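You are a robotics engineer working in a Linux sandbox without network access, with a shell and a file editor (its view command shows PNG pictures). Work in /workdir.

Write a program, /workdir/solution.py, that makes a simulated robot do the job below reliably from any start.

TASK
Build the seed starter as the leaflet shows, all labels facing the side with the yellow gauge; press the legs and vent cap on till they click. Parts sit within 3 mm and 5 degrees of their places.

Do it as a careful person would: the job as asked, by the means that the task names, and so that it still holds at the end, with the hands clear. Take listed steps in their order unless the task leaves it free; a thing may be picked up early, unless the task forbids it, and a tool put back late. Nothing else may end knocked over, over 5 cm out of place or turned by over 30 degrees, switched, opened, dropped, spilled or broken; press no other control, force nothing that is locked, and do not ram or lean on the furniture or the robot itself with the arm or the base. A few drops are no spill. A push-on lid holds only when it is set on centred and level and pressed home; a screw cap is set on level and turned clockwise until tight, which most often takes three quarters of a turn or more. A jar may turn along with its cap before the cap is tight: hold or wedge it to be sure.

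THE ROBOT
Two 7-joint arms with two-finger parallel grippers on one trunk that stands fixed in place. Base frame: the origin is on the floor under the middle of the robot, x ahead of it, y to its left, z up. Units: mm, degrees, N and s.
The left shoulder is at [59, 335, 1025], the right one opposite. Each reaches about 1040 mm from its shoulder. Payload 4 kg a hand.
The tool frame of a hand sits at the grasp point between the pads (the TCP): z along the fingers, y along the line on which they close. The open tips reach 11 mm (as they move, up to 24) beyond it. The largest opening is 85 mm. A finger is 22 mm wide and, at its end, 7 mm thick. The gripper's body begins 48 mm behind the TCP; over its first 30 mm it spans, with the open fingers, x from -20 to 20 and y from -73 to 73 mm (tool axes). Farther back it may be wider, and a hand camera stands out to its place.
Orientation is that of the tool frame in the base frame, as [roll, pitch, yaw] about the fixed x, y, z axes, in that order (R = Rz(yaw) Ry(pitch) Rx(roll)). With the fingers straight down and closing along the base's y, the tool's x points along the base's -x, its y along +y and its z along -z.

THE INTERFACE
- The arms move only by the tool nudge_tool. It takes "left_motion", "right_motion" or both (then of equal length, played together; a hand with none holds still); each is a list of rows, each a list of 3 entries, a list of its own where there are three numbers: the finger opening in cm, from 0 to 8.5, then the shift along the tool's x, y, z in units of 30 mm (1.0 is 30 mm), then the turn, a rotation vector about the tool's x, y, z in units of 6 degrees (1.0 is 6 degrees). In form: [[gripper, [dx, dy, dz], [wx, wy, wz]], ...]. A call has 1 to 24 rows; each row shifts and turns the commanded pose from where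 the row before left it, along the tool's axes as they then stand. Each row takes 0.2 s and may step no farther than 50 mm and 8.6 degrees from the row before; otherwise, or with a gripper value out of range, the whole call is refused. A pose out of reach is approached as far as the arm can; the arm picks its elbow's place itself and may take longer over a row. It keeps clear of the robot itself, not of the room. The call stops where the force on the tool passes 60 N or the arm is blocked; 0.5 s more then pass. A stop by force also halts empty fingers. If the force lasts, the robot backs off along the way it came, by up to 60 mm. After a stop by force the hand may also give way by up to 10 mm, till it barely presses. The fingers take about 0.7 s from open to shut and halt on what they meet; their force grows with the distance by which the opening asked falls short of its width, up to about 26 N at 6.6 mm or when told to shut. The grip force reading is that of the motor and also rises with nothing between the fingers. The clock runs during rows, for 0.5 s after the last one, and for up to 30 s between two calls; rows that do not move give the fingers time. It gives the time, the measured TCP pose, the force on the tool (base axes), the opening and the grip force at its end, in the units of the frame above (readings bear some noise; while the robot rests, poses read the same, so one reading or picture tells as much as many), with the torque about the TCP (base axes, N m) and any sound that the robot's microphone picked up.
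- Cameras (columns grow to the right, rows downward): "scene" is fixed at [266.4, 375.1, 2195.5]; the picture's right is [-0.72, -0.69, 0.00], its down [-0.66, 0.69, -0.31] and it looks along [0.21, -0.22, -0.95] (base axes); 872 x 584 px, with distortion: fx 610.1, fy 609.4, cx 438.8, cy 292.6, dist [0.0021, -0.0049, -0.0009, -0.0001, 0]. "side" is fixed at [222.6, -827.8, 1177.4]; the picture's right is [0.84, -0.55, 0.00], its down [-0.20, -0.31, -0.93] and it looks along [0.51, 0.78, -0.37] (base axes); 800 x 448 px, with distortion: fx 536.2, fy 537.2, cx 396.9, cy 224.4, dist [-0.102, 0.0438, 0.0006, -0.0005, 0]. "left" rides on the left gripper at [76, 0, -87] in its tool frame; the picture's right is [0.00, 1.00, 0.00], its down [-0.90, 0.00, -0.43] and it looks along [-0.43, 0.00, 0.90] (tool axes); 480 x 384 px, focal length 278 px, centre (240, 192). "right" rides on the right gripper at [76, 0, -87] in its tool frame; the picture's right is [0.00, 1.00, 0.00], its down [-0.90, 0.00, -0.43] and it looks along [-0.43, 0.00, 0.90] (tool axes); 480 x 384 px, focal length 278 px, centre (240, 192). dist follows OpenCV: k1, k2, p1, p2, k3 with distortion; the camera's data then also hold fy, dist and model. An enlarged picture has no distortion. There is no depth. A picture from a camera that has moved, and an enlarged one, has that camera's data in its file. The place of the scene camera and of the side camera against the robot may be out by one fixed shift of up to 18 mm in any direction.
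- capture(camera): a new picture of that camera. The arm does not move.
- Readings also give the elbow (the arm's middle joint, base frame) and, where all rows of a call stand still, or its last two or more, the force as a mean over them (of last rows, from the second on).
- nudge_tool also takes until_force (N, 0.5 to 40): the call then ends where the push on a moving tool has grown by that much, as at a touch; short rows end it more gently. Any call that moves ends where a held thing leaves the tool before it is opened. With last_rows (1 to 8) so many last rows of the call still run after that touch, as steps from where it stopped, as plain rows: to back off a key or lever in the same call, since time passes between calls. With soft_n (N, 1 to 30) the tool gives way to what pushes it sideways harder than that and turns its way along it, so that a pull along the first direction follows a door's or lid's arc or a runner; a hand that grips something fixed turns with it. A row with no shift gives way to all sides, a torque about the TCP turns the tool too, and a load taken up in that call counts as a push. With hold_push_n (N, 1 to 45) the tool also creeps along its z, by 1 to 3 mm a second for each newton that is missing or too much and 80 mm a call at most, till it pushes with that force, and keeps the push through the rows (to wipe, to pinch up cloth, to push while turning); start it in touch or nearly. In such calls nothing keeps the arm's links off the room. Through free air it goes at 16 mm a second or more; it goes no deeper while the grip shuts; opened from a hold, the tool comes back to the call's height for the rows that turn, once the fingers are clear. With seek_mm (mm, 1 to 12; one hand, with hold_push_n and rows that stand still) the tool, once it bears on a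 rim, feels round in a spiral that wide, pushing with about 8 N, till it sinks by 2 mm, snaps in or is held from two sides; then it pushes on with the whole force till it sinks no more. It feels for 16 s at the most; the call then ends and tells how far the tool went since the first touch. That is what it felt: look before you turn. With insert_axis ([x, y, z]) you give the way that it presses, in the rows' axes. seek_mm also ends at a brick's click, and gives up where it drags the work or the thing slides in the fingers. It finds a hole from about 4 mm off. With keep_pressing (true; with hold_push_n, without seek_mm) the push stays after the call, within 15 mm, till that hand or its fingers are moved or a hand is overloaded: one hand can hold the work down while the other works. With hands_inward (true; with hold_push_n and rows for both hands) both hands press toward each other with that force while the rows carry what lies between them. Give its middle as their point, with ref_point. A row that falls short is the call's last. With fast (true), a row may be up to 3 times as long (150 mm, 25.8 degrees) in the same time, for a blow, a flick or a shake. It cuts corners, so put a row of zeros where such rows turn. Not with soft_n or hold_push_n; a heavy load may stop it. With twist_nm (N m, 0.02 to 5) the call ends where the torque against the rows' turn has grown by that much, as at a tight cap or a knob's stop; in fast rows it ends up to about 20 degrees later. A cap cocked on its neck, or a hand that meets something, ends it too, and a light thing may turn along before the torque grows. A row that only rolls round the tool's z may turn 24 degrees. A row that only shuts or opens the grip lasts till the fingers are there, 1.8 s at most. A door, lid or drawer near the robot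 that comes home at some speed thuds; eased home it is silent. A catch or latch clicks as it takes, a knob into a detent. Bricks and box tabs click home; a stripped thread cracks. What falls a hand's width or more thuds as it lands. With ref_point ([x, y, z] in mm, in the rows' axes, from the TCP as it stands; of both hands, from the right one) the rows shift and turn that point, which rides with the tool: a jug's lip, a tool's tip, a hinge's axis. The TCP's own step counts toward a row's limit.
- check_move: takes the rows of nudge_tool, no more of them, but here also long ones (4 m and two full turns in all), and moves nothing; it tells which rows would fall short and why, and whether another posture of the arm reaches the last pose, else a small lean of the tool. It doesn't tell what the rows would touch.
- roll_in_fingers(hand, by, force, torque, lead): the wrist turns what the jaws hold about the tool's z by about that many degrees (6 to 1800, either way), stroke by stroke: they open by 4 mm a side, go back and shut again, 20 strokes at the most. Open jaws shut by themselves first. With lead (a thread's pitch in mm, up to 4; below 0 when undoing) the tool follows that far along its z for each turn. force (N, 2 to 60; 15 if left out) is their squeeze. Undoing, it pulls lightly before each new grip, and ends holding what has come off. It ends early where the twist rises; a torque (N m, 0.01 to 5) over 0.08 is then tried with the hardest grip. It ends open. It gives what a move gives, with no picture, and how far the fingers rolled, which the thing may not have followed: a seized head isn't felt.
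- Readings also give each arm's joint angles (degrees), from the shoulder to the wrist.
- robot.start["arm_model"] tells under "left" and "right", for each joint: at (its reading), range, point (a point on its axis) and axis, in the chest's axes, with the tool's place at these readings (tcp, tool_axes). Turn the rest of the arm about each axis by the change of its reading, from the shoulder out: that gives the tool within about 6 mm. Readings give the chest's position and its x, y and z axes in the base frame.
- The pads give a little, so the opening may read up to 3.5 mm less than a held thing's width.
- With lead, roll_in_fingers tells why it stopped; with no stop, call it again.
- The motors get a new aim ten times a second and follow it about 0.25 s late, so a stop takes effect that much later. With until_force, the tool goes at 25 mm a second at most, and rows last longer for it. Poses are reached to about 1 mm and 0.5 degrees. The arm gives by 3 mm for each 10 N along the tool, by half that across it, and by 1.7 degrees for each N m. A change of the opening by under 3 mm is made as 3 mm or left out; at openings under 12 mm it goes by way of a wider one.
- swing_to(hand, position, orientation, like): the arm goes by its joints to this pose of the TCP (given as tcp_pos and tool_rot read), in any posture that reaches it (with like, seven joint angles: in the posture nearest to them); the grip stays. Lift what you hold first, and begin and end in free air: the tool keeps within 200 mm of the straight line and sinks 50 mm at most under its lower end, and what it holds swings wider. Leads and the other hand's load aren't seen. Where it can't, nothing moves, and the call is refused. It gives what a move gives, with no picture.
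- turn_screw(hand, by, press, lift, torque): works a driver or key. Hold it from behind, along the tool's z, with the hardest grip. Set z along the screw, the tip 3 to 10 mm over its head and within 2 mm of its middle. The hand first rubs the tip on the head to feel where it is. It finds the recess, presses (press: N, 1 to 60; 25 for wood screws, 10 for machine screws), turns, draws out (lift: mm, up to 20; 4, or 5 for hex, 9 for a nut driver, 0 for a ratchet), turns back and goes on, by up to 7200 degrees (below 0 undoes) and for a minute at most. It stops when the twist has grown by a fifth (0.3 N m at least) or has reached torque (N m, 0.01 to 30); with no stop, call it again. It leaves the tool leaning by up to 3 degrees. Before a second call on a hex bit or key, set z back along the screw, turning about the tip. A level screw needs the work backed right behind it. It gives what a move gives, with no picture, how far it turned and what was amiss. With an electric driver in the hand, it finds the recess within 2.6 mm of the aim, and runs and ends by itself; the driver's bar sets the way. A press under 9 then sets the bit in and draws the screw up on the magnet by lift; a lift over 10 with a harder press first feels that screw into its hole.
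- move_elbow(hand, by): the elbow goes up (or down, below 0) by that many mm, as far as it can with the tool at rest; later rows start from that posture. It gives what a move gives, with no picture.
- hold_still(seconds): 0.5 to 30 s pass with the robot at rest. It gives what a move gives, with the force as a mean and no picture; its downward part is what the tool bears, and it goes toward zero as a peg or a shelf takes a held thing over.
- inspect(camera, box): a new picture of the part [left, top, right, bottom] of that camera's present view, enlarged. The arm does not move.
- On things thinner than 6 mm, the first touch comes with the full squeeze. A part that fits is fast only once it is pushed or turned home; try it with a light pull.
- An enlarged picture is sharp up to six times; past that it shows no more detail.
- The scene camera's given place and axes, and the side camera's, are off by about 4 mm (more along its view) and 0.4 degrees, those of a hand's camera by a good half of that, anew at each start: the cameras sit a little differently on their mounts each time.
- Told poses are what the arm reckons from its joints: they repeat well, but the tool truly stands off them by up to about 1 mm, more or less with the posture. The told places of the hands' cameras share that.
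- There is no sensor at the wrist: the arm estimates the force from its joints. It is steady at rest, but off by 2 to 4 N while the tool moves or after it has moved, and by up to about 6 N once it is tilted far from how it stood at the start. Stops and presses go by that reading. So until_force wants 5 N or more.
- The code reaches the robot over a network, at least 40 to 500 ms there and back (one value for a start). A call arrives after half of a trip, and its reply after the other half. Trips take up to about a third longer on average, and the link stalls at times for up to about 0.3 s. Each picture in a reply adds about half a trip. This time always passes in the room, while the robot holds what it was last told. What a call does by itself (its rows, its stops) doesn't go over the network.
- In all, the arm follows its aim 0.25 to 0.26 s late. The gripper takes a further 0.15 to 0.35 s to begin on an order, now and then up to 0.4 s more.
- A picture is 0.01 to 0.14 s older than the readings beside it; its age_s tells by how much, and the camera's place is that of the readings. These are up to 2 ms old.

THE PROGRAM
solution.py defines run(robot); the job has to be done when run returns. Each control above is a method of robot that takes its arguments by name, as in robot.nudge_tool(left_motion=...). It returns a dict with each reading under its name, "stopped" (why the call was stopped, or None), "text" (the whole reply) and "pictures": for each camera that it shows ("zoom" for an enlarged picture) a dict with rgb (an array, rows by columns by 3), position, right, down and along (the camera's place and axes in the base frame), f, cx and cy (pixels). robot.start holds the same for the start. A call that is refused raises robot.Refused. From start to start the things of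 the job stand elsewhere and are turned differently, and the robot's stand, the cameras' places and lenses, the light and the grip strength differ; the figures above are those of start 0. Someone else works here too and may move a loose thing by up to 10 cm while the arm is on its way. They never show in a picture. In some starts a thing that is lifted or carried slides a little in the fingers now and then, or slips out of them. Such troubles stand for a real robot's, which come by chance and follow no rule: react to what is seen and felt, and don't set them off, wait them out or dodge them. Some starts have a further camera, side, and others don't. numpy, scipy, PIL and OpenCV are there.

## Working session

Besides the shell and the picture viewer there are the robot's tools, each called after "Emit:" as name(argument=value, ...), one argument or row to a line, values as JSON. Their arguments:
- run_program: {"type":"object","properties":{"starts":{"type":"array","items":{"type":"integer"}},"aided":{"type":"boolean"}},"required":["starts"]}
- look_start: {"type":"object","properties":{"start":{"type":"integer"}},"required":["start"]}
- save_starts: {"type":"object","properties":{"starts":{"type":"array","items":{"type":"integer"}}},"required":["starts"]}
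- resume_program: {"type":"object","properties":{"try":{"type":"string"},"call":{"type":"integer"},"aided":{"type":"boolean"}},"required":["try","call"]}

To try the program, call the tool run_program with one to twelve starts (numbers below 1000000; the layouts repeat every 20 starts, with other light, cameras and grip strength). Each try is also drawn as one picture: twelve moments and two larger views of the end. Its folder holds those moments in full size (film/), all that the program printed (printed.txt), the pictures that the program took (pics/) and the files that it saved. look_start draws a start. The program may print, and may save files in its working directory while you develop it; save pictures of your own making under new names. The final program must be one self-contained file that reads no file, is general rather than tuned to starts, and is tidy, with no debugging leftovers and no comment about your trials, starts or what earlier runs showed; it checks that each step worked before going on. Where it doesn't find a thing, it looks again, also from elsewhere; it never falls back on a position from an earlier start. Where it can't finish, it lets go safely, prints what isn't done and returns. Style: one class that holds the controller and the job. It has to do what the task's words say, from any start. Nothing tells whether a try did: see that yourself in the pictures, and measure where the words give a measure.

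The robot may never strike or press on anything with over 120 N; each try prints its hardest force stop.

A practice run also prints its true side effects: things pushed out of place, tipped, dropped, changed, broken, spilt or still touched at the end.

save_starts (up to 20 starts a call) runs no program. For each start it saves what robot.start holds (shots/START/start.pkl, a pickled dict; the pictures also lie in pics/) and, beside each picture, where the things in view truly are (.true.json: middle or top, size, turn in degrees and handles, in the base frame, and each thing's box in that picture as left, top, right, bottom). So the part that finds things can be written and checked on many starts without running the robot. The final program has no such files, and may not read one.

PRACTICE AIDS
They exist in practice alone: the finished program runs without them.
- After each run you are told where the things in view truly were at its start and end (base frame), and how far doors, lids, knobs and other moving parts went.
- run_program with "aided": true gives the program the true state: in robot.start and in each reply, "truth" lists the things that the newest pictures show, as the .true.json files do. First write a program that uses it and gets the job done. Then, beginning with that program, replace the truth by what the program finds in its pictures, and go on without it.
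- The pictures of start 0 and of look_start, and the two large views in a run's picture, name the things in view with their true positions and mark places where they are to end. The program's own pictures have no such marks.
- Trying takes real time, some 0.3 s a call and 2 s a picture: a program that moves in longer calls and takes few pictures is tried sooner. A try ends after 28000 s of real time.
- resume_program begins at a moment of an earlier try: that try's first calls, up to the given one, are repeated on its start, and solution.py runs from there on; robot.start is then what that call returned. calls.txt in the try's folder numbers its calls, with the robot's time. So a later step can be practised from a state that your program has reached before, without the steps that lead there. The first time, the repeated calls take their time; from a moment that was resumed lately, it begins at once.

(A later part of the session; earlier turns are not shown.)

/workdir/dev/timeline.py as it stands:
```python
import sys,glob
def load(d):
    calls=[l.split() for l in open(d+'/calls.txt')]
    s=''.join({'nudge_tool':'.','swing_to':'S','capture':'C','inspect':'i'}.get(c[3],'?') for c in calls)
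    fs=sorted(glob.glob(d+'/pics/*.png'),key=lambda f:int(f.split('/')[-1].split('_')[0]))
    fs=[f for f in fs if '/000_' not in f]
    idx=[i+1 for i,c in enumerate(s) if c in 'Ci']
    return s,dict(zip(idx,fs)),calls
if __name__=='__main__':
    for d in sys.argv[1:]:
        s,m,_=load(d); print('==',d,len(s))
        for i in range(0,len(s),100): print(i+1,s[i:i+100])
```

```bash
cd /workdir && ls && ls runs | tail -30 && wc -l src/*.py solution.py && cmp solution.py dev/solution_final1.py && echo same
```

```text
data
dev
pics
runs
shots
solution.py
src
start0
030_start76
030_start77
031_start123403
031_start500010
031_start64
031_start65
031_start67
031_start68
031_start71
031_start74
031_start777716
031_start78
031_start79
031_start999997
032_start74
033_start74
034_start74
035_start74
036_start40
037_start40
038_start40
039_start0
039_start1
039_start12
039_start13
039_start15
039_start18
039_start2
039_start5
039_start9
   135 src/10_head.py
   286 src/20_parts.py
   247 src/30_class.py
   269 src/40_vision.py
   269 src/45_survey.py
   224 src/47_strays.py
   261 src/50_plan.py
   449 src/60_skills.py
  2106 solution.py
  4246 total
same
```

```bash
cd /workdir && cat src/47_strays.py
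```

```text
    # ---------------------------------------------------------- finding parts in any position

    def expected(self, picture):
        """For each pixel, the depth and the material of what is known to be there."""
        height, width = picture.rgb.shape[:2]
        pixels = np.stack(np.meshgrid(np.arange(0.5, width, 2), np.arange(0.5, height, 2)), -1)
        rays = np.dstack([(pixels - picture.centre) / picture.focal,
                          np.ones(pixels.shape[:2])]) @ picture.pose[:3, :3].T
        eye = picture.pose[:3, 3]
        depth = (self.table - eye[2]) / np.minimum(rays[..., 2], -0.01)
        material = np.zeros(depth.shape, int)
        names = list(MATERIALS)
        solids = [(pose, boxes + np.repeat((-2, 2), 3), "slate") for pose, boxes in picture.screens]
        for thing in self.standing():
            solids.append((thing.pose, SHAPES[thing.kind].boxes, MADE_OF[thing.kind]))
            if thing.kind == "pot":
                solids.append((thing.pose, np.array([box(25, 25, 60, 61.2)]), "soil"))
        solids.append((self.tray.pose, np.array([box(5, 24, 0, 31, (-101, 0))]), "yellow"))
        for pose, boxes, name in solids:
            corners = self.project(picture, carried(pose, skin(boxes, 500)))[0] / 2
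            (left, top), (right, bottom) = np.clip([corners.min(0), corners.max(0) + 2], 0,
                                                   width).astype(int)
            window = np.s_[top:bottom, left:right]
            hit = crossing(boxes, carried(inverse(pose), eye), rays[window] @ pose[:3, :3])
            material[window][hit < depth[window]] = names.index(name)
            depth[window] = np.minimum(depth[window], hit)
        return (each.repeat(2, 0).repeat(2, 1)[:height, :width] for each in (depth, material))

    def evidence(self, picture, kind):
        """Maps that are 1 where a part's colours show unexplained and -1 where they don't show."""
        red, green, blue = np.moveaxis(np.log(picture.rgb + 8) - self.white[picture.camera], -1, 0)
        tints = np.dstack([red - green, blue - (red + green) / 2, (red + green + blue) / 3])
        shown = np.argmin([(((tints - mean) / spread) ** 2).sum(-1)
                           for mean, spread in MATERIALS.values()], 0)
        depth, known = self.expected(picture)
        scale = picture.focal[0] / np.median(depth)
        disc = cv2.getStructuringElement(cv2.MORPH_ELLIPSE, (2 * int(2.5 * scale) + 1,) * 2)
        maps = []
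        for name in (MADE_OF[kind], "soil")[:1 + (kind == "pot")]:
            number = list(MATERIALS).index(name)
            mask = cv2.morphologyEx((shown == number).astype(np.uint8), cv2.MORPH_CLOSE, disc)
            explained = cv2.dilate((known == number).astype(np.uint8), disc)
            maps.append(np.where(mask, 1.0 - explained, -1.0).astype(np.float32))
        return Record(picture=picture, maps=np.array(maps), depth=depth, scale=scale)

    def clues(self, pictures, kind):
        """Places on the bench where a part's colour shows unexplained, likeliest first."""
        found, area = [], self.bench() + (60, 0, -150, 0)
        last = self.trail.get(kind, self.tray)
        if kind == "dome":
            return [np.r_[middle_of(last)[:2], self.table + 80]]
        size = np.sort(np.ptp(SHAPES[kind].points, axis=0))[1] / 3
        for picture in pictures:
            view = self.evidence(picture, kind)
            mask = np.maximum(view.maps, 0).max(0)
            peaks = (cv2.GaussianBlur(mask, (0, 0), size * view.scale)
                     - cv2.blur(mask, (int(14 * size * view.scale),) * 2))
            for _ in range(12):
                row, column = np.unravel_index(peaks.argmax(), peaks.shape)
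                point = carried(picture.pose, view.depth[row, column] * np.r_[
                    ((column, row) - picture.centre) / picture.focal, 1])
                away = np.hypot(*(point - last.pose[:3, 3])[:2])
                if (peaks[row, column] > 0.12 and point[2] < self.table + 170
                        and (point[:2] > area[:2]).all() and (point[:2] < area[2:]).all()):
                    found.append((away / 400 - peaks[row, column], len(found), point))
                cv2.circle(peaks, (int(column), int(row)), int(5 * size * view.scale), 0, -1)
        return [point for _, _, point in sorted(found)]

    def backing(self, view, maps, points, layers=0):
        """The evidence at points; none where something known hides them."""
        pixels, depth = self.project(view.picture, points)
        size = np.array(view.depth.shape[::-1])
        column, row = np.moveaxis(np.clip(pixels + 0.5, 0, size - 1).astype(int), -1, 0)
        seen = ((pixels > 0) & (pixels < size - 1)).all(-1) & (depth < view.depth[row, column] + 9)
        return maps[layers, row, column] * seen

    def cover(self, views, blurred, kind, middles, turns):
        """For each trial pose, how much of the part's area lies on its colours."""
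        hull = patches(kind)
        across = turns.as_matrix().transpose(0, 2, 1).astype(np.float32)
        points, normals = hull.points @ across + middles[:, None], hull.normals @ across
        total = -np.maximum(self.table - 2 - points[..., 2].min(1), 0) / 40
        for view, maps in zip(views, blurred):
            facing = normals @ unit(view.picture.pose[:3, 3] - middles)[..., None]
            total = total + 4 / len(views) * np.mean(
                np.maximum(facing[..., 0], 0) * self.backing(view, maps, points, hull.soil), 1)
        return total

    def match_colours(self, pictures, kind, point):
        """Poses near a point at which a part covers its colours in all pictures, best first."""
        views = [self.evidence(picture, kind) for picture in pictures]
        chance = self.chance
        size = np.linalg.norm(patches(kind).points, axis=1).max()

        def blurred(width):
            return [np.array([cv2.GaussianBlur(each, (0, 0), width * view.scale)
                              for each in view.maps]) for view in views]
        middles = (chance.uniform((-1, -1, 0), (1, 1, 1), (60000, 3)) * (30 + size, 30 + size, 170)
                   + (*point[:2], self.table))
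        rough = blurred(size / 8)
        merit = sum(self.backing(view, maps.max(0)[None] + 0.5, middles)
                    for view, maps in zip(views, rough))
        middles = middles[np.argsort(-merit)[:500]].repeat(6, 0)
        turns = Rotation.random(len(middles), random_state=chance)
        best = np.argsort(-self.cover(views, rough, kind, middles, turns))[:48]
        middles, turns = middles[best], turns[best]
        for share in np.repeat((1, 0.6, 0.35, 0.2, 0.1, 0.05), 3):
            steps = chance.normal(size=(len(middles), 24, 6)) * share
            steps[:, 0] = 0
            steps = steps.reshape(-1, 6)
            index = np.arange(len(middles)).repeat(24)
            middles = middles[index] + steps[:, :3] * size / 6
            turns = Rotation.from_rotvec(steps[:, 3:] * 0.35) * turns[index]
            merit = self.cover(views, blurred(size * share / 12), kind, middles, turns)
            best = merit.reshape(-1, 24).argmax(1) + np.arange(0, len(merit), 24)
            best = best[np.argsort(-merit[best])[:max(len(best) - 2, 1)]]
            middles, turns = middles[best], turns[best]
        return merit[best[0]], [
            pose_at(middle, turn) @ pose_at((0, 0, -SHAPES[kind].height / 2))
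            for middle, turn in zip(middles, turns.as_rotvec(degrees=True))]

    def likely_poses(self, pictures, kind, point):
        """Guesses at the pose of a part near a point, and how far they may be out."""
        if kind == "dome":
            # It has no colour to go by, but it comes down about as it was last seen.
            yaw = azimuth(self.trail.get(kind, self.tray).pose[:3, 0])
            return [upright((point[0] + x, point[1] + y, self.table + z), yaw) for x, y, z in
                    product((-20, 0, 20), (-20, 0, 20), (0, 55, 80))], (9, 9, 8, 5, 5, 6)
        merit, poses = self.match_colours(pictures, kind, point)
        guesses = []
        for pose in poses if merit > 0.2 else ():
            if len(guesses) < 6 and all(pose[:3, 2] @ other[:3, 2] < 0.98 for other in guesses):
                guesses += [pose, overturned(pose, SHAPES[kind].height)]
        if kind in LABEL_ORDER:
            # Colours hardly tell how a label is rolled; most often it lies on a face.
            guesses += [pose @ upright((0, 0, 0), azimuth(pose[2, :3])) for pose in guesses]
        return guesses, (1.5, 1.5, 1.5, 3, 3, 3)

    def identify(self, pictures, kind, point):
        """The part that the pictures show near a point, however it lies, or None."""
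        guesses, spread = self.likely_poses(pictures, kind, point)
        screens = self.screens(part(kind, upright(point)))
        thing = None
        for guess in guesses:
            pose, score = self.fit(pictures, kind, guess, spread, None, screens)
            score -= max(self.table - 2 - carried(pose, SHAPES[kind].points)[:, 2].min(), 0) / 10
            if score > (thing.score if thing else 0.5):
                thing = part(kind, pose, exact=True, stray=True, score=score)
        if thing and kind == "pot":
            thing.pose = self.along_slot(pictures, thing.pose)
        if thing and kind == "cap":
            thing.pose = self.holes_on_top(pictures, thing.pose)
        return thing

    def shows_colour(self, pictures, thing):
        """Whether a part's colours back its outlines, which clutter alone can feign."""
        views = [self.evidence(picture, thing.kind) for picture in pictures]
        cover = self.cover(views, [view.maps for view in views], thing.kind, middle_of(thing)[None],
                           Rotation.from_matrix(thing.pose[None, :3, :3]))
        return thing.score + cover[0] > 0.88

    def look_round(self, point, radius, count):
        """Hand pictures of a place, each from a side that differs from those before."""
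        around = ring(radius, 0) + point
        screens = self.screens(part(None, upright(point)))
        options = []
        for hand, tool, cost in self.views(HANDS, point, 230 + 0.6 * radius):
            view = self.view_from(hand, tool, 85)
            seen = self.in_sight(view, ring(20, 10)[::4] + point, screens).mean()
            options.append(Record(hand=hand, tool=tool, side=unit(view.pose[:3, 3] - point),
                                  cost=cost + 5 * (1 - seen)))
        pictures, sides = [], []

        def demerit(option):
            apart = angle_between(np.array(sides or [UP]), option.side).min()
            return (option.cost + 2 * self.parked[option.hand]
                    + (max(40 - apart, 0) / 4 if sides else apart / 8))
        while options and len(pictures) < count:
            best = min(options, key=demerit)
            options = [option for option in options if option.side @ best.side < 0.99]
            sides.append(best.side)
            pictures.append(self.look_from(best.hand, best.tool, np.r_[around, around + 40 * UP]))
        return pictures

    def examine(self, kind, point):
        """Looks at a place from three sides and adds the part that shows there, if any."""
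        size = np.linalg.norm(patches(kind).points, axis=1).max()
        pictures = self.look_round(point, 40 + size, 3)
        thing = len(pictures) > 1 and self.identify(pictures, kind, point)
        if thing and (kind == "dome"
                      or (self.has_room(thing) and self.shows_colour(pictures, thing))):
            self.things.append(thing)

    def glances(self, kind):
        """Pictures in which a missing part may show: of its last place, then of the whole bench."""
        last = self.trail.get(kind)
        if last and not last.stray:
            yield self.look_round(np.r_[middle_of(last)[:2], self.table + 20], 200, 1)
        pictures = self.survey()
        if kind in LABEL_ORDER:
            self.read_rack()
        yield pictures
        for y, x in product((-440, -220, 0, 220, 440), (-90, 90)):
            point = self.tray.pose[:3, 3] + (x, y, 0)
            pictures = self.look_round(point, 200, 1)
            if pictures and kind in SIGHTS:
                self.take_stock(pictures, np.tile(point[:2], 2) + (-250, -250, 250, 250), [kind])
            yield pictures

    def search(self, kind):
        """Looks for the missing parts of a kind till all are known or no place is left."""
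        if kind in LABEL_ORDER and self.missing("rack"):
            self.survey()
            self.read_rack()
        visited = []
        for pictures in self.glances(kind) if self.missing(kind) else ():
            for point in self.clues(pictures, kind)[:4] if self.missing(kind) else ():
                if self.missing(kind) and all(np.linalg.norm(point - other) > 40
                                              for other in visited):
                    visited.append(point)
                    self.examine(kind, point)
            if not self.missing(kind):
                return
```

```bash
cd /workdir && ls runs/039_start1 | head -60; echo; grep -v "^$" runs/039_start1/log.txt | tail -60 | cut -c1-200; cat dev/x_drop.py; cat dev/t_phantom.py
```

```text
calls.txt
f001.jpg
f001.pkl
f002.jpg
f002.pkl
f003.jpg
f003.pkl
f004.jpg
f004.pkl
f005.jpg
f005.pkl
f006.jpg
f006.pkl
f007.jpg
f007.pkl
f008.jpg
f008.pkl
f009.jpg
f009.pkl
f010.jpg
f010.pkl
f011.jpg
f011.pkl
f012.jpg
f012.pkl
f013.jpg
f013.pkl
f014.jpg
f014.pkl
f015.jpg
f015.pkl
f016.jpg
f016.pkl
f017.jpg
f017.pkl
f018.jpg
f018.pkl
f019.jpg
f019.pkl
f020.jpg
f020.pkl
f021.jpg
f021.pkl
f022.jpg
f022.pkl
f023.jpg
f023.pkl
f024.jpg
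f024.pkl
f025.jpg
f025.pkl
f026.jpg
f026.pkl
f027.jpg
f027.pkl
f028.jpg
f028.pkl
f029.jpg
f029.pkl
f030.jpg

  > examine cap [ 597.37 -142.46  850.92] @1407 t=3186
    > look_round [ 597.37 -142.46  850.92] 60.57 3 @1407 t=3186
    < look_round (rec,rec,rec)
    > identify (rec,rec,rec) cap [ 597.37 -142.46  850.92] @1415 t=3206
    IDENT cap @1415 None
  > look_round [ 525.01 -470.16  740.38] 200 1 @1415 t=3206
    TANGLED right [-67.9, 35.9, -64.7, 111.7, 154.0, -36.7, -87.5]
  < look_round (rec)
  > look_round [ 705.01 -470.16  740.38] 200 1 @1419 t=3224
  < look_round (rec)
  > look_round [ 525.01 -250.16  740.38] 200 1 @1422 t=3227
  < look_round (rec)
  f170 cap 0.45 [702.6 -148.2 740.4 | yaw 0.2 tilt 0.0] d [1.6 2.  0. ] [ 0.  -0.   0.2]
  > examine cap [733.  -96.9 740.5] @1425 t=3232
    > look_round [733.  -96.9 740.5] 60.57 3 @1425 t=3232
    < look_round (rec,rec,rec)
    > identify (rec,rec,rec) cap [733.  -96.9 740.5] @1432 t=3244
    IDENT cap @1432 None
  > look_round [ 705.01 -250.16  740.38] 200 1 @1432 t=3244
  < look_round (rec)
  f171 cap 0.34 [691.8 -148.6 740.4 | yaw -0.0 tilt 0.0] d [-3.2 -2.4 -0. ] [-0.  0. -0.]
  > examine cap [692.02 -34.19 820.59] @1434 t=3249
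    > look_round [692.02 -34.19 820.59] 60.57 3 @1434 t=3249
    < look_round (rec,rec,rec)
    > identify (rec,rec,rec) cap [692.02 -34.19 820.59] @1441 t=3263
    IDENT cap @1441 None
  > look_round [525.01 -30.16 740.38] 200 1 @1441 t=3263
  < look_round (rec)
  > look_round [705.01 -30.16 740.38] 200 1 @1443 t=3268
  < look_round (rec)
  > examine cap [ 692.71 -119.96  820.4 ] @1446 t=3273
    > look_round [ 692.71 -119.96  820.4 ] 60.57 3 @1446 t=3273
    < look_round (rec,rec,rec)
    > identify (rec,rec,rec) cap [ 692.71 -119.96  820.4 ] @1452 t=3286
    IDENT cap @1452 None
  > examine cap [690.86  24.41 814.72] @1452 t=3286
    > look_round [690.86  24.41 814.72] 60.57 3 @1452 t=3286
      TANGLED right [-21.1, 43.2, -6.0, 77.2, 130.7, -70.8, -66.6]
    < look_round (rec,rec,rec)
    > identify (rec,rec,rec) cap [690.86  24.41 814.72] @1463 t=3321
    IDENT cap @1463 None
  > look_round [525.01 189.84 740.38] 200 1 @1463 t=3321
  < look_round (rec)
  f172 cap 0.46 [533.7 87.3 740.4 | yaw -0.0 tilt 0.0] d [-3.3  1.5  0. ] [ 0.  0. -0.]
  > examine cap [681.86  80.6  848.76] @1466 t=3329
    > look_round [681.86  80.6  848.76] 60.57 3 @1466 t=3329
    < look_round (rec,rec,rec)
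    > identify (rec,rec,rec) cap [681.86  80.6  848.76] @1472 t=3344
    IDENT cap @1472 None
  > look_round [705.01 189.84 740.38] 200 1 @1472 t=3344
  < look_round (rec)
  > look_round [525.01 409.84 740.38] 200 1 @1474 t=3350
  < look_round (rec)
  > look_round [705.01 409.84 740.38] 200 1 @1476 t=3353
  < look_round (rec)
  FAIL finding a cap that can be taken
  > recover @1482 t=3371
  < recover False
GAVE UP cap finding a cap that can be taken
calls 1484
# drops chosen parts part-way through their first carry
_D = Record(todo=None, carrying=False)
_carry = _B.carry
def _carry2(self, hand, goal):
    if _D.todo is None:
        seed = int(abs(sum(self.robot.start['left_tcp_pos'])) * 10); rng = np.random.default_rng(seed)
        sets = [{'deck': 0, 'pot': 2, 'blue label': 0, 'cap': 0}, {'pot': 4, 'yellow label': 1, 'dome': 0, 'cap': 0}, {'deck': 0, 'dome': 0, 'cap': 0}]
        _D.todo = {k: [n, rng.uniform(0.4, 1.0)] for k, n in sets[seed % 3].items()}; log('INJECT', _D.todo)
    load = self.load[hand]; kind = load.thing.kind
    far = np.linalg.norm((goal - self.aim[hand])[:2, 3]) > 100
    if far and kind in _D.todo:
        _D.todo[kind][0] -= 1
        if _D.todo[kind][0] < 0: _D.carrying = _D.todo.pop(kind)[1]
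    return _carry(self, hand, goal)
_B.carry = _carry2
_follow = _B.follow
def _follow2(self, hand, poses, **k):
    if not _D.carrying: return _follow(self, hand, poses, **k)
    share, _D.carrying = _D.carrying, False
    way = np.cumsum([0] + [np.linalg.norm((a - b)[:2, 3]) for a, b in zip(poses, poses[1:])])
    if not _follow(self, hand, poses[:int(np.searchsorted(way, share * way[-1])) + 1]): return False
    load = self.load[hand]
    log('DROPPED', load.thing.kind, '%.2f' % share, P(self.tool(hand) @ load.hold), '@%d' % _N.calls)
    self.set_grip(hand, max(load.width + 6, 12)); self.set_grip(hand, 0)
    return False
_B.follow = _follow2
# merits and scores of real finds (id*.pkl) and of the looks at straw in 031_start74
from env import *
from timeline import load
def with_state(state):
    b=builder(); vars(b).update(state); b.chance=np.random.default_rng(0); return b
def real():
    for f in sorted(glob.glob('/workdir/runs/02[0-9]*/id*.pkl')):
        d=pickle.load(open(f,'rb'))
        pics=[Record(**p) for p in d['pics']]
        for p in pics: p.rgb=p.rgb.astype(np.float32)
        yield f.split('runs/')[1],with_state(d['state']),pics,d['kind'],d['point']
def shot(f):
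    j=json.load(open(f[:-3]+'json')); j['rgb']=cv2.imread(f)[:,:,::-1]; return j
def straw():
    s,m,_=load('/workdir/runs/031_start74')
    st=pickle.load(open(sorted(glob.glob('/workdir/runs/029_start54/state*.pkl'),key=lambda f:int(f.split('state')[1][:-4]))[0],'rb'))
    b=with_state(st); b.things=[t for t in b.things if t.kind!='leg']
    def pic(k,cam):
        p=b.unpack(shot(m[k]),'scene'); p.pose=p.told.copy(); p.camera=cam; return p
    ks=sorted(m)
    b.note_white([pic(k,'left') for k in ks[1:6]]); b.note_white([pic(k,'right') for k in ks[6:11]])
    for trip in ((71,73,76),(81,84,87),(104,106,108),(111,114,116),(118,121,124),(141,143,145),(148,151,153)):
        cam='right'
        pics=[pic(k,cam) for k in trip]
        A=np.zeros((3,3)); v=np.zeros(3)
        for p in pics:
            r=unit(p.pose[:3,:3]@np.r_[(np.array([240,192])-p.centre)/p.focal,1]); M=np.eye(3)-np.outer(r,r); A+=M; v+=M@p.pose[:3,3]
        pt=np.linalg.solve(A,v); pt[2]=740
        yield 'straw%d'%trip[0],b,pics,'leg',pt
if __name__=='__main__':
    for gen in (real,):
        for name,b,pics,kind,pt in gen():
            if kind=='dome' or (gen is real and kind!='leg' and sys.argv[1:]==['leg']): continue
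            merit,_=b.match_colours(pics,kind,pt); t=b.identify(pics,kind,pt)
            out='%s %s at %s merit %.2f'%(name,kind,pt.round(),merit)
            if t:
                views=[b.evidence(p,kind) for p in pics]
                c=b.cover(views,[v.maps for v in views],kind,middle_of(t)[None],Rotation.from_matrix(t.pose[None,:3,:3]))[0]
                out+=' score %.2f cover %.2f z %.0f'%(t.score,c,middle_of(t)[2])
            print(out,flush=True)
```

```bash
cd /workdir && cat src/10_head.py src/20_parts.py
```

```text
"""Builds the seed starter of the leaflet: legs, deck, pots, labels, dome and vent cap.

Lengths are in mm and angles in degrees.  A pose is a 4 x 4 matrix in the robot's base frame.
Every part has its origin in the middle of its foot, z up and its long side along y, so that all
seats share the orientation of the tray, whose gauge lies towards -x.
"""
from functools import lru_cache
from itertools import product
from types import SimpleNamespace as Record

import cv2
import numpy as np
from scipy.optimize import least_squares
from scipy.spatial import ConvexHull
from scipy.spatial.transform import Rotation

# ---------------------------------------------------------------------------------- geometry


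def pose_at(position=(0, 0, 0), turn=(0, 0, 0)):
    """Pose from a position and a rotation vector."""
    pose = np.eye(4)
    pose[:3, :3] = Rotation.from_rotvec(np.asarray(turn, float), degrees=True).as_matrix()
    pose[:3, 3] = position
    return pose


def upright(position, yaw=0.0):
    return pose_at(position, (0, 0, yaw))


def side_frame(height, side):
    """At a height on a part's axis, with x along that axis and z towards one of its sides."""
    return upright((0, 0, height), side + 180) @ pose_at(turn=(0, -90, 0))


def lying(middle, yaw, length, side=180):
    """Pose of a part that lies with its z axis along `yaw` and one of its sides up."""
    return upright(middle, yaw) @ inverse(side_frame(length / 2, side))


def overturned(pose, height):
    """A part's pose with foot and top changed over."""
    return pose @ pose_at((0, 0, height), (180, 0, 0))


def tool_pose(position, heading, lean=0.0):
    """Fingers down with the camera towards `heading`; the tips swing that way by `lean`."""
    return upright(position, heading) @ pose_at(turn=(0, -lean, 0)) @ pose_at(turn=(180, 0, 0))


def shifted(pose, shift):
    moved = pose.copy()
    moved[:3, 3] += shift
    return moved


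def raised(pose, height):
    return shifted(pose, (0, 0, height))


def inverse(pose):
    return np.linalg.inv(pose)


def carried(pose, points):
    return np.asarray(points, float) @ pose[:3, :3].T + pose[:3, 3]


def turn_of(pose):
    return Rotation.from_matrix(pose[:3, :3]).as_rotvec(degrees=True)


def azimuth(vector):
    return np.degrees(np.arctan2(vector[..., 1], vector[..., 0]))


def tilt_of(pose):
    return np.degrees(np.arccos(np.clip(pose[2, 2], -1, 1)))


def wrapped(angle):
    return (angle + 180) % 360 - 180


def unit(vectors):
    return vectors / (np.linalg.norm(vectors, axis=-1, keepdims=True) + 1e-9)


def angle_between(first, second):
    return np.degrees(np.arccos(np.clip((first * second).sum(-1), -1, 1)))


def crossing(boxes, eye, rays):
    """How far along each ray it first enters one of the boxes; infinite if it misses them."""
    rays = rays[..., None, :] + 1e-9
    ends = [(boxes[:, :3] - eye) / rays, (boxes[:, 3:] - eye) / rays]
    enter, leave = np.minimum(*ends).max(-1), np.maximum(*ends).min(-1)
    return np.where((enter < leave) & (leave > 0), enter, np.inf).min(-1)


def ring(radius, z, centre=(0, 0)):
    angle = np.linspace(0, 2 * np.pi, 36, endpoint=False)
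    return np.c_[centre[0] + radius * np.cos(angle), centre[1] + radius * np.sin(angle),
                 np.full(36, float(z))]


def oblong(half_x, half_y, z, corner=0.1, centre=(0, 0)):
    angle = np.radians(np.add.outer([0, 90, 180, 270], [0, 30, 60, 90]))
    x = np.c_[[1, -1, -1, 1]] * (half_x - corner) + corner * np.cos(angle)
    y = np.c_[[1, 1, -1, -1]] * (half_y - corner) + corner * np.sin(angle)
    return np.c_[centre[0] + x.ravel(), centre[1] + y.ravel(), np.full(16, float(z))]


def box(half_x, half_y, bottom, top, centre=(0, 0)):
    return [centre[0] - half_x, centre[1] - half_y, bottom,
            centre[0] + half_x, centre[1] + half_y, top]


def walls(half_x, half_y, thickness, bottom, top):
    half = thickness / 2
    return ([box(half, half_y, bottom, top, (side * (half_x - half), 0)) for side in (-1, 1)]
            + [box(half_x, half, bottom, top, (0, side * (half_y - half))) for side in (-1, 1)])


def skin(boxes, spacing):
    """Points on the faces of boxes."""
    points = []
    for low, high in np.reshape(boxes, (-1, 2, 3)):
        counts = np.ceil((high - low) / spacing).astype(int) + 1
        grid = np.stack(np.meshgrid(*map(np.linspace, low, high, counts)), -1).reshape(-1, 3)
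        points.append(grid[((grid == low) | (grid == high)).any(1)])
    return np.vstack(points)


# ----------------------------------------------------------------------------------- the kit

# Weights on the logarithms of red, green and blue that rise by 1 or more on entering a thing.
BLUISH = (-5, -5, 10)
WHITISH = (-3.5, -3.5, 10)
GREENISH = (-5, 5, 0)
REDDISH = (5, -5, 0)
YELLOWISH = (0, 5, -5)
WOODEN = (4, 0, -4)
GLASSY = (-20, 0, 20)
SLATY = (0, -7, 7)
LIGHT = (1.5, 1.5, 1.5)
DARK = (-1.5, -1.5, -1.5)

PEG_PLACES = list(product((50, -50), (-102, 102)))
POT_PLACES = list(product((36, -36), (60, 0, -60)))     # the back row, then the front row
LABEL_ORDER = ("red label", "yellow label", "blue label")
RACK_PLACES = (-95, -57, -19, 19, 57, 95)
TRAY_FLOOR, DECK_LEVEL, DECK_PLATE, RACK_FLOOR = 4.0, 44.0, 6.5, 6.0
SLOT_FLOOR, CHIMNEY_TOP, LEG_HOLD, LABEL_HOLD = 28.0, 109.0, 24.0, 56.0
# How far above its seat a part may first touch what takes it.
ENTRY = {"leg": 9, "deck": 10, "pot": 46, "dome": 62, "cap": 13, **dict.fromkeys(LABEL_ORDER, 33)}
# How far short of its seat a part may come to rest and still be in.
SLACK = {"leg": 4.5, "deck": 4, "pot": 8, "dome": 1.5, "cap": 6.5,
         **dict.fromkeys(LABEL_ORDER, 16)}
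CAP_LEVEL = 96.0
SLENDER = ("leg", *LABEL_ORDER)
# Parts that click, with the height at which finger tips can bear on them and the opening for it.
CLICKING = {"leg": (40, 10), "cap": (16, 0)}
CONVINCING = {"dome": 0.3, "rack": 0.4, "pot": 0.45}


def spread_of(kind):
    """How far a first sighting may be out, in three shifts and three turns."""
    if kind in LABEL_ORDER:
        return 2, 2, 0.5, 1.5, 2, 2
    return {"deck": (5, 5, 2, 4, 4, 3), "dome": (10, 10, 0.7, 0.2, 0.2, 4),
            "pot": (5, 5, 0.7, 0.3, 0.3, 8),
            "leg": (4, 4, 0.5, 0.5, 0.5, 8)}.get(kind, (5, 5, 0.7, 0.3, 0.3, 3))


def edge(rings, tints, within=(), beyond=(), facing=0):
    """A convex piece whose outline shows, inside and outside those of its sister pieces."""
    return Record(points=np.vstack(rings), tints=np.array(tints, np.float32).T,
                  within=within, beyond=beyond, facing=facing)


def shape(edges, boxes, turns=2):
    """`turns` is the order of the symmetry about z, 0 for a round part."""
    boxes = np.array(boxes, float)
    return Record(edges=edges, boxes=boxes, turns=turns,
                  points=np.vstack([piece.points for piece in edges]),
                  corners=np.array([skin([each], 500) for each in boxes]), skin=skin(boxes, 14),
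                  height=boxes[:, 5].max())


def deck_edges():
    edges = [edge([oblong(79.7, 120.6, 0), oblong(79.7, 120.6, 13)], [BLUISH, SLATY])]
    through = -np.array([BLUISH, SLATY])
    for place in POT_PLACES:
        first = len(edges)
        edges += [edge([oblong(24.3, 24.3, 3, centre=place)], through, within=[first + 1]),
                  edge([oblong(24.3, 24.3, 6.6, centre=place)], through, within=[first])]
    return edges


def peg_edge(place):
    return edge([ring(4, 4.5, place), ring(4, 11.6, place), ring(2.85, 13.6, place)], [REDDISH])


def label_shape(tints):
    plate = [oblong(1.1, half, z) for half, z in ((2.5, 0), (9, 10), (9, 77), (6, 80))]
    return shape([edge(plate, tints)], [box(1.1, 9, 0, 80)])


SHAPES = {
    "tray": shape(
        [edge([oblong(97.2, 137.2, 30, 8), oblong(90, 130, 1, 8)], [GREENISH])]
        + [peg_edge(place) for place in PEG_PLACES],
        walls(97.2, 137.2, 4, 0, 30) + [box(93, 133, 0, 3), box(5, 22, 0, 30, (-100, 0))]
        + [box(halves[0], halves[1], 0, 12, (x * centre[0], y * centre[1]))
           for x, y in product((-1, 1), repeat=2)
           for halves, centre in (((8, 26), (102, 124)), ((26, 8), (84, 142)))]),
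    "peg": shape([peg_edge((0, 0))], [box(4, 4, 0, 13)], 0),
    "leg": shape(
        [edge([ring(8, 0), ring(8, 40)], [WHITISH, REDDISH], beyond=[1]),
         edge([ring(4, 40), ring(4, 46.8), ring(2.25, 50)], [WHITISH, REDDISH], beyond=[0]),
         edge([ring(2.25, 50)], 2 * np.array([LIGHT, DARK]), within=[0], facing=1),
         edge([ring(4, 40), ring(4, 46.8)], 2 * np.array([LIGHT, DARK]), within=[0], facing=1)],
        [box(8, 8, 0, 40), box(4, 4, 40, 50)], 0),
    "deck": shape(
        deck_edges(),
        walls(79.5, 120.5, 2.5, 0, 13) + [box(12, 120, 0, DECK_PLATE)]
        + [box(9, 120, 0, DECK_PLATE, (x, 0)) for x in (-69, 69)]
        + [box(79, half, 0, DECK_PLATE, (0, side * y))
           for side in (-1, 1) for half, y in ((6, 30), (18, 102))]),
    "pins": shape([edge([ring(2.4, 10, place)], 2 * np.array([LIGHT])) for place in PEG_PLACES],
                  [box(54, 106, 0, 10)]),
    "pot": shape(
        [edge([oblong(19.2, 19.2, 0, 3.5), oblong(25, 25, 61, 3.5)], [REDDISH]),
         edge([oblong(23.7, 23.7, 61, 2.3)], [(-3, 0, 0)], facing=1),
         edge([oblong(1.6, 9.5, 56)], [DARK], facing=1)],
        [box(22, 22, 0, 30), box(25, 25, 30, 61)]),
    "red label": label_shape([REDDISH]),
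    "yellow label": label_shape([YELLOWISH]),
    "blue label": label_shape([BLUISH]),
    "dome": shape(
        [edge([oblong(75, 116, 0, 4), oblong(60.3, 102, 82.5, 5.4)], [GLASSY], beyond=[1]),
         edge([ring(15, 84), ring(15, 107.5), ring(13.6, 108.7)], [(20, -20, 0), LIGHT]),
         edge([ring(10.9, 108.7)], [DARK], facing=1),
         edge([oblong(60.3, 102, 82.5, 5.4)], [GLASSY], beyond=[1], facing=1)],
        [box(75, 116, 0, 30), box(70, 111, 30, 60), box(64, 106, 60, 85),
         box(15, 15, 85, CHIMNEY_TOP)]),
    "cap": shape(
        [edge([ring(19, 0), ring(19, 14), ring(17, 16)], [GREENISH])], [box(19, 19, 0, 16)], 0),
    "rack": shape(
        [edge([oblong(19, 113, 0), oblong(19, 113, 31.5)], [WOODEN])]
        + [edge([oblong(3.4, 11.7, 31.5, centre=(0, y))], [DARK], facing=1) for y in RACK_PLACES],
        [box(19, 113, 0, 30)]),
    "block": shape(
        [edge([oblong(18, 80, 0), oblong(18, 80, 14.5)], [WOODEN])]
        + [edge([ring(8.5, 14.5, (0, y))], [DARK], facing=1) for y in (-60, -20, 20, 60)],
        [box(18, 80, 0, 14.5)]),
    # The wide open pads in the tool's frame; the boxes are the fingers behind them.
    "pads": shape(
        [edge([oblong(half, 3.2, z, centre=(0, y))
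               for half, z in ((8.3, 10.9), (11.2, 6.9), (11.2, -26))], [DARK, REDDISH, BLUISH])
         for y in (-46, 46)], [box(12, 4, -40, -1, (0, y)) for y in (-51, 51)]),
}


def part(kind, pose, loose=True, exact=False, slot=None, stray=False, score=1.0):
    """A known thing; `slot` is its place in the rack and a `stray` was found out of its order."""
    return Record(kind=kind, pose=pose, loose=loose, exact=exact, slot=slot, stray=stray,
                  score=score)


def middle_of(thing):
    return carried(thing.pose, (0, 0, SHAPES[thing.kind].height / 2))


# Red against green, blue against both, and lightness, all relative to the table; with spreads.
MATERIALS = {
    "table": ((0.02, -0.03, -0.15), (0.06, 0.07, 0.45)),
    "wood": ((0.19, -0.29, -0.35), (0.06, 0.08, 0.35)),
    "clay": ((0.44, -0.35, -0.7), (0.08, 0.08, 0.4)),
    "soil": ((0.22, -0.15, -0.95), (0.05, 0.05, 0.3)),
    "green": ((-0.41, 0.11, -0.75), (0.1, 0.06, 0.4)),
    "slate": ((-0.08, 0.25, -0.85), (0.05, 0.06, 0.25)),
    "white": ((-0.05, 0.15, 0.1), (0.04, 0.045, 0.35)),
    "red": ((0.72, -0.48, -0.73), (0.12, 0.08, 0.35)),
    "yellow": ((0.15, -1.0, -0.48), (0.08, 0.2, 0.35)),
    "blue": ((-0.3, 0.57, -0.39), (0.1, 0.1, 0.35)),
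}
MADE_OF = {"tray": "green", "cap": "green", "deck": "slate", "pot": "clay", "rack": "wood",
           "block": "wood", "leg": "white", "peg": "white", "dome": "white",
           **{kind: kind.split()[0] for kind in LABEL_ORDER}}
COUNTS = {"tray": 1, "deck": 1, "dome": 1, "block": 1, "rack": 1, "pot": 6, "cap": 1, "leg": 4,
          **dict.fromkeys(LABEL_ORDER, 2)}


@lru_cache(maxsize=None)
def patches(kind):
    """Equal patches on a part's hull: places about its middle, normals and materials."""
    model, chance = SHAPES[kind], np.random.default_rng(0)
    hull = ConvexHull(model.points)
    corners = model.points[hull.simplices]
    areas = np.linalg.norm(np.cross(*np.moveaxis(corners[:, 1:] - corners[:, :1], 1, 0)), axis=1)
    faces = chance.choice(len(areas), 4000, p=areas / areas.sum())
    points = (corners[faces] * chance.dirichlet((1, 1, 1), 4000)[..., None]).sum(1)
    solid = ((points[:, None, :2] > model.boxes[:, :2] - 1)
             & (points[:, None, :2] < model.boxes[:, 3:5] + 1)).all(-1).any(1)
    chosen, apart = [], np.where(solid, np.inf, 0)
    for _ in range(160):
        chosen.append(apart.argmax())
        spot = np.c_[points, 4 * hull.equations[faces, :3]]
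        apart = np.minimum(apart, np.linalg.norm(spot - spot[chosen[-1]], axis=1))
    normals = hull.equations[faces[chosen], :3]
    return Record(points=points[chosen] - (0, 0, model.height / 2), normals=normals,
                  soil=((kind == "pot") & (normals[:, 2] > 0.9)).astype(int))


def sight(colour, heights, plan, holes=(), period=180, least=0.55, sure=0.5):
    """How a loose thing shows from above: `colour` tests tints relative to the table's."""
    return Record(colour=colour, heights=heights, plan=plan, holes=holes,
                  period=period, least=least, sure=sure)


def is_green(red, blue, light):
    return red < -0.25


def is_wood(red, blue, light):
    return (blue < -0.15) & (red > 0.07) & (light > -0.85)


def is_glassy(red, blue, light):
    return (blue - red > 0.06) & (red < -0.015) & (red > -0.2) & (light > -0.5)


SIGHTS = {
    "tray": sight(is_green, (0, 28), [oblong(93, 133, 0)]),
    "deck": sight(lambda red, blue, light: (blue > 0.1) & (light < -0.6) & (red > -0.25),
                  (16,), [oblong(79, 120, 0)], [oblong(23, 23, 0, centre=at) for at in POT_PLACES]),
    "dome": sight(is_glassy, (15, 85), [oblong(62, 103, 0)], least=0.35, sure=0.2),
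    "block": sight(is_wood, (0, 14), [oblong(18, 80, 0)], least=0.4, sure=0.55),
    "rack": sight(is_wood, (0, 32), [oblong(18, 111, 0)], least=0.4, sure=0.3),
    "pot": sight(lambda red, blue, light: (red > 0.12) & (light < -0.55),
                 (0, 30, 61), [oblong(21, 21, 0)], period=90, sure=0.35),
    "cap": sight(is_green, (0, 16), [ring(18, 0)], period=1, sure=0.6),
    "leg": sight(lambda red, blue, light: (blue > 0.05) & (abs(red) < 0.15) & (light > -0.6),
                 (8,), [oblong(8, 20, 0, centre=(0, -5)), oblong(4, 5, 0, centre=(0, 20))],
                 period=360, least=0.4, sure=0.66),
}

# --------------------------------------------------------------------------------- the robot

HANDS = {"left": 1, "right": -1}
UPPER_ARM, FOREARM, HAND_LENGTH = 420.8, 314.4, 309.6
CAMERA_MOUNT = pose_at((75.85, 0, -87.2), (0, -25.47, 0)) @ pose_at(turn=(0, 0, 90))
LONGEST_SPAN = 728.0
TABLE_GUESS = 740.0
CELL, GRID = 5.0, 360
UP = np.array([0, 0, 1.0])
LEANS = (-45, -30, -15, 0, 10, 20, 30, 38, 45)


def cells(points):
    """Columns and rows of points in a plan of the table."""
    return np.clip(points[:, :2] / CELL + (0, GRID / 2), 0, GRID - 1).round().astype(np.int32)


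def other_hand(hand):
    return "left" if hand == "right" else "right"


def tip_reach(opening):
    """How far the finger tips stand out past the tool point."""
    return np.sqrt(57.15 ** 2 - (opening / 2 - 4.9) ** 2) - 32.3


def finger_boxes(opening):
    gap, tip = opening / 2, tip_reach(opening)
    return np.array([box(half_x, wide / 2, tip - back, tip - front, (0, side * (gap + wide / 2)))
                     for side in (-1, 1)
                     for half_x, wide, front, back in ((11, 7, 0, 7), (11, 13, 7, 37),
                                                       (18, 21, 35, 50), (18, 37, 41, 58))])


def body_boxes(opening):
    tip = tip_reach(opening)
    return np.array([box(20, 56 + opening / 4, tip - 72, tip - 56),
                     box(20, 64 + opening / 7, -102, tip - 72), box(40, 40, -230, -85),
                     box(10, 18, -130, -78, (-48, 0)), box(31, 16, -130, -80, (69, 0)),
                     box(22, 46, -175, -125, (60, 0))])


def hand_screens(tool, opening):
    """The parts of a hand that show in its own camera."""
    palm = body_boxes(opening)[:2]
    palm[0, 5] = -48
    return [(tool, finger_boxes(opening)), (tool, palm)]


@lru_cache(maxsize=None)
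def hand_points(opening):
    """Points on the fingers and on the rest of the hand."""
    fingers = finger_boxes(opening)
    slim = fingers[:, 3] < 15
    return skin(fingers[slim], 3.5), skin(np.vstack([fingers[~slim], body_boxes(opening)]), 12)


def grasp(point, heading, lean, width, cost=0.0, frame=np.eye(4), flat=False):
    """Pads whose lowest corners are level with a point and that cover the line above it.

    On a `flat` thing they go on down from there till they touch what it lies on.
    """
    side = np.sign(lean) or 1
    back = side * 11 * max(1 - abs(lean) / 45, 0)
    corner = carried(upright(point, heading), (-back, 0, 0))
    tool = tool_pose(corner, heading, lean) @ pose_at((side * 11, 0, -tip_reach(width)))
    return Record(tool=frame @ tool, width=width, lean=lean, flat=flat,
                  pivot=frame @ upright(np.add(point, (0, 0, 0 if flat else 8)), heading),
                  cost=cost + (lean / (40 if lean > 0 else 20)) ** 2)
```

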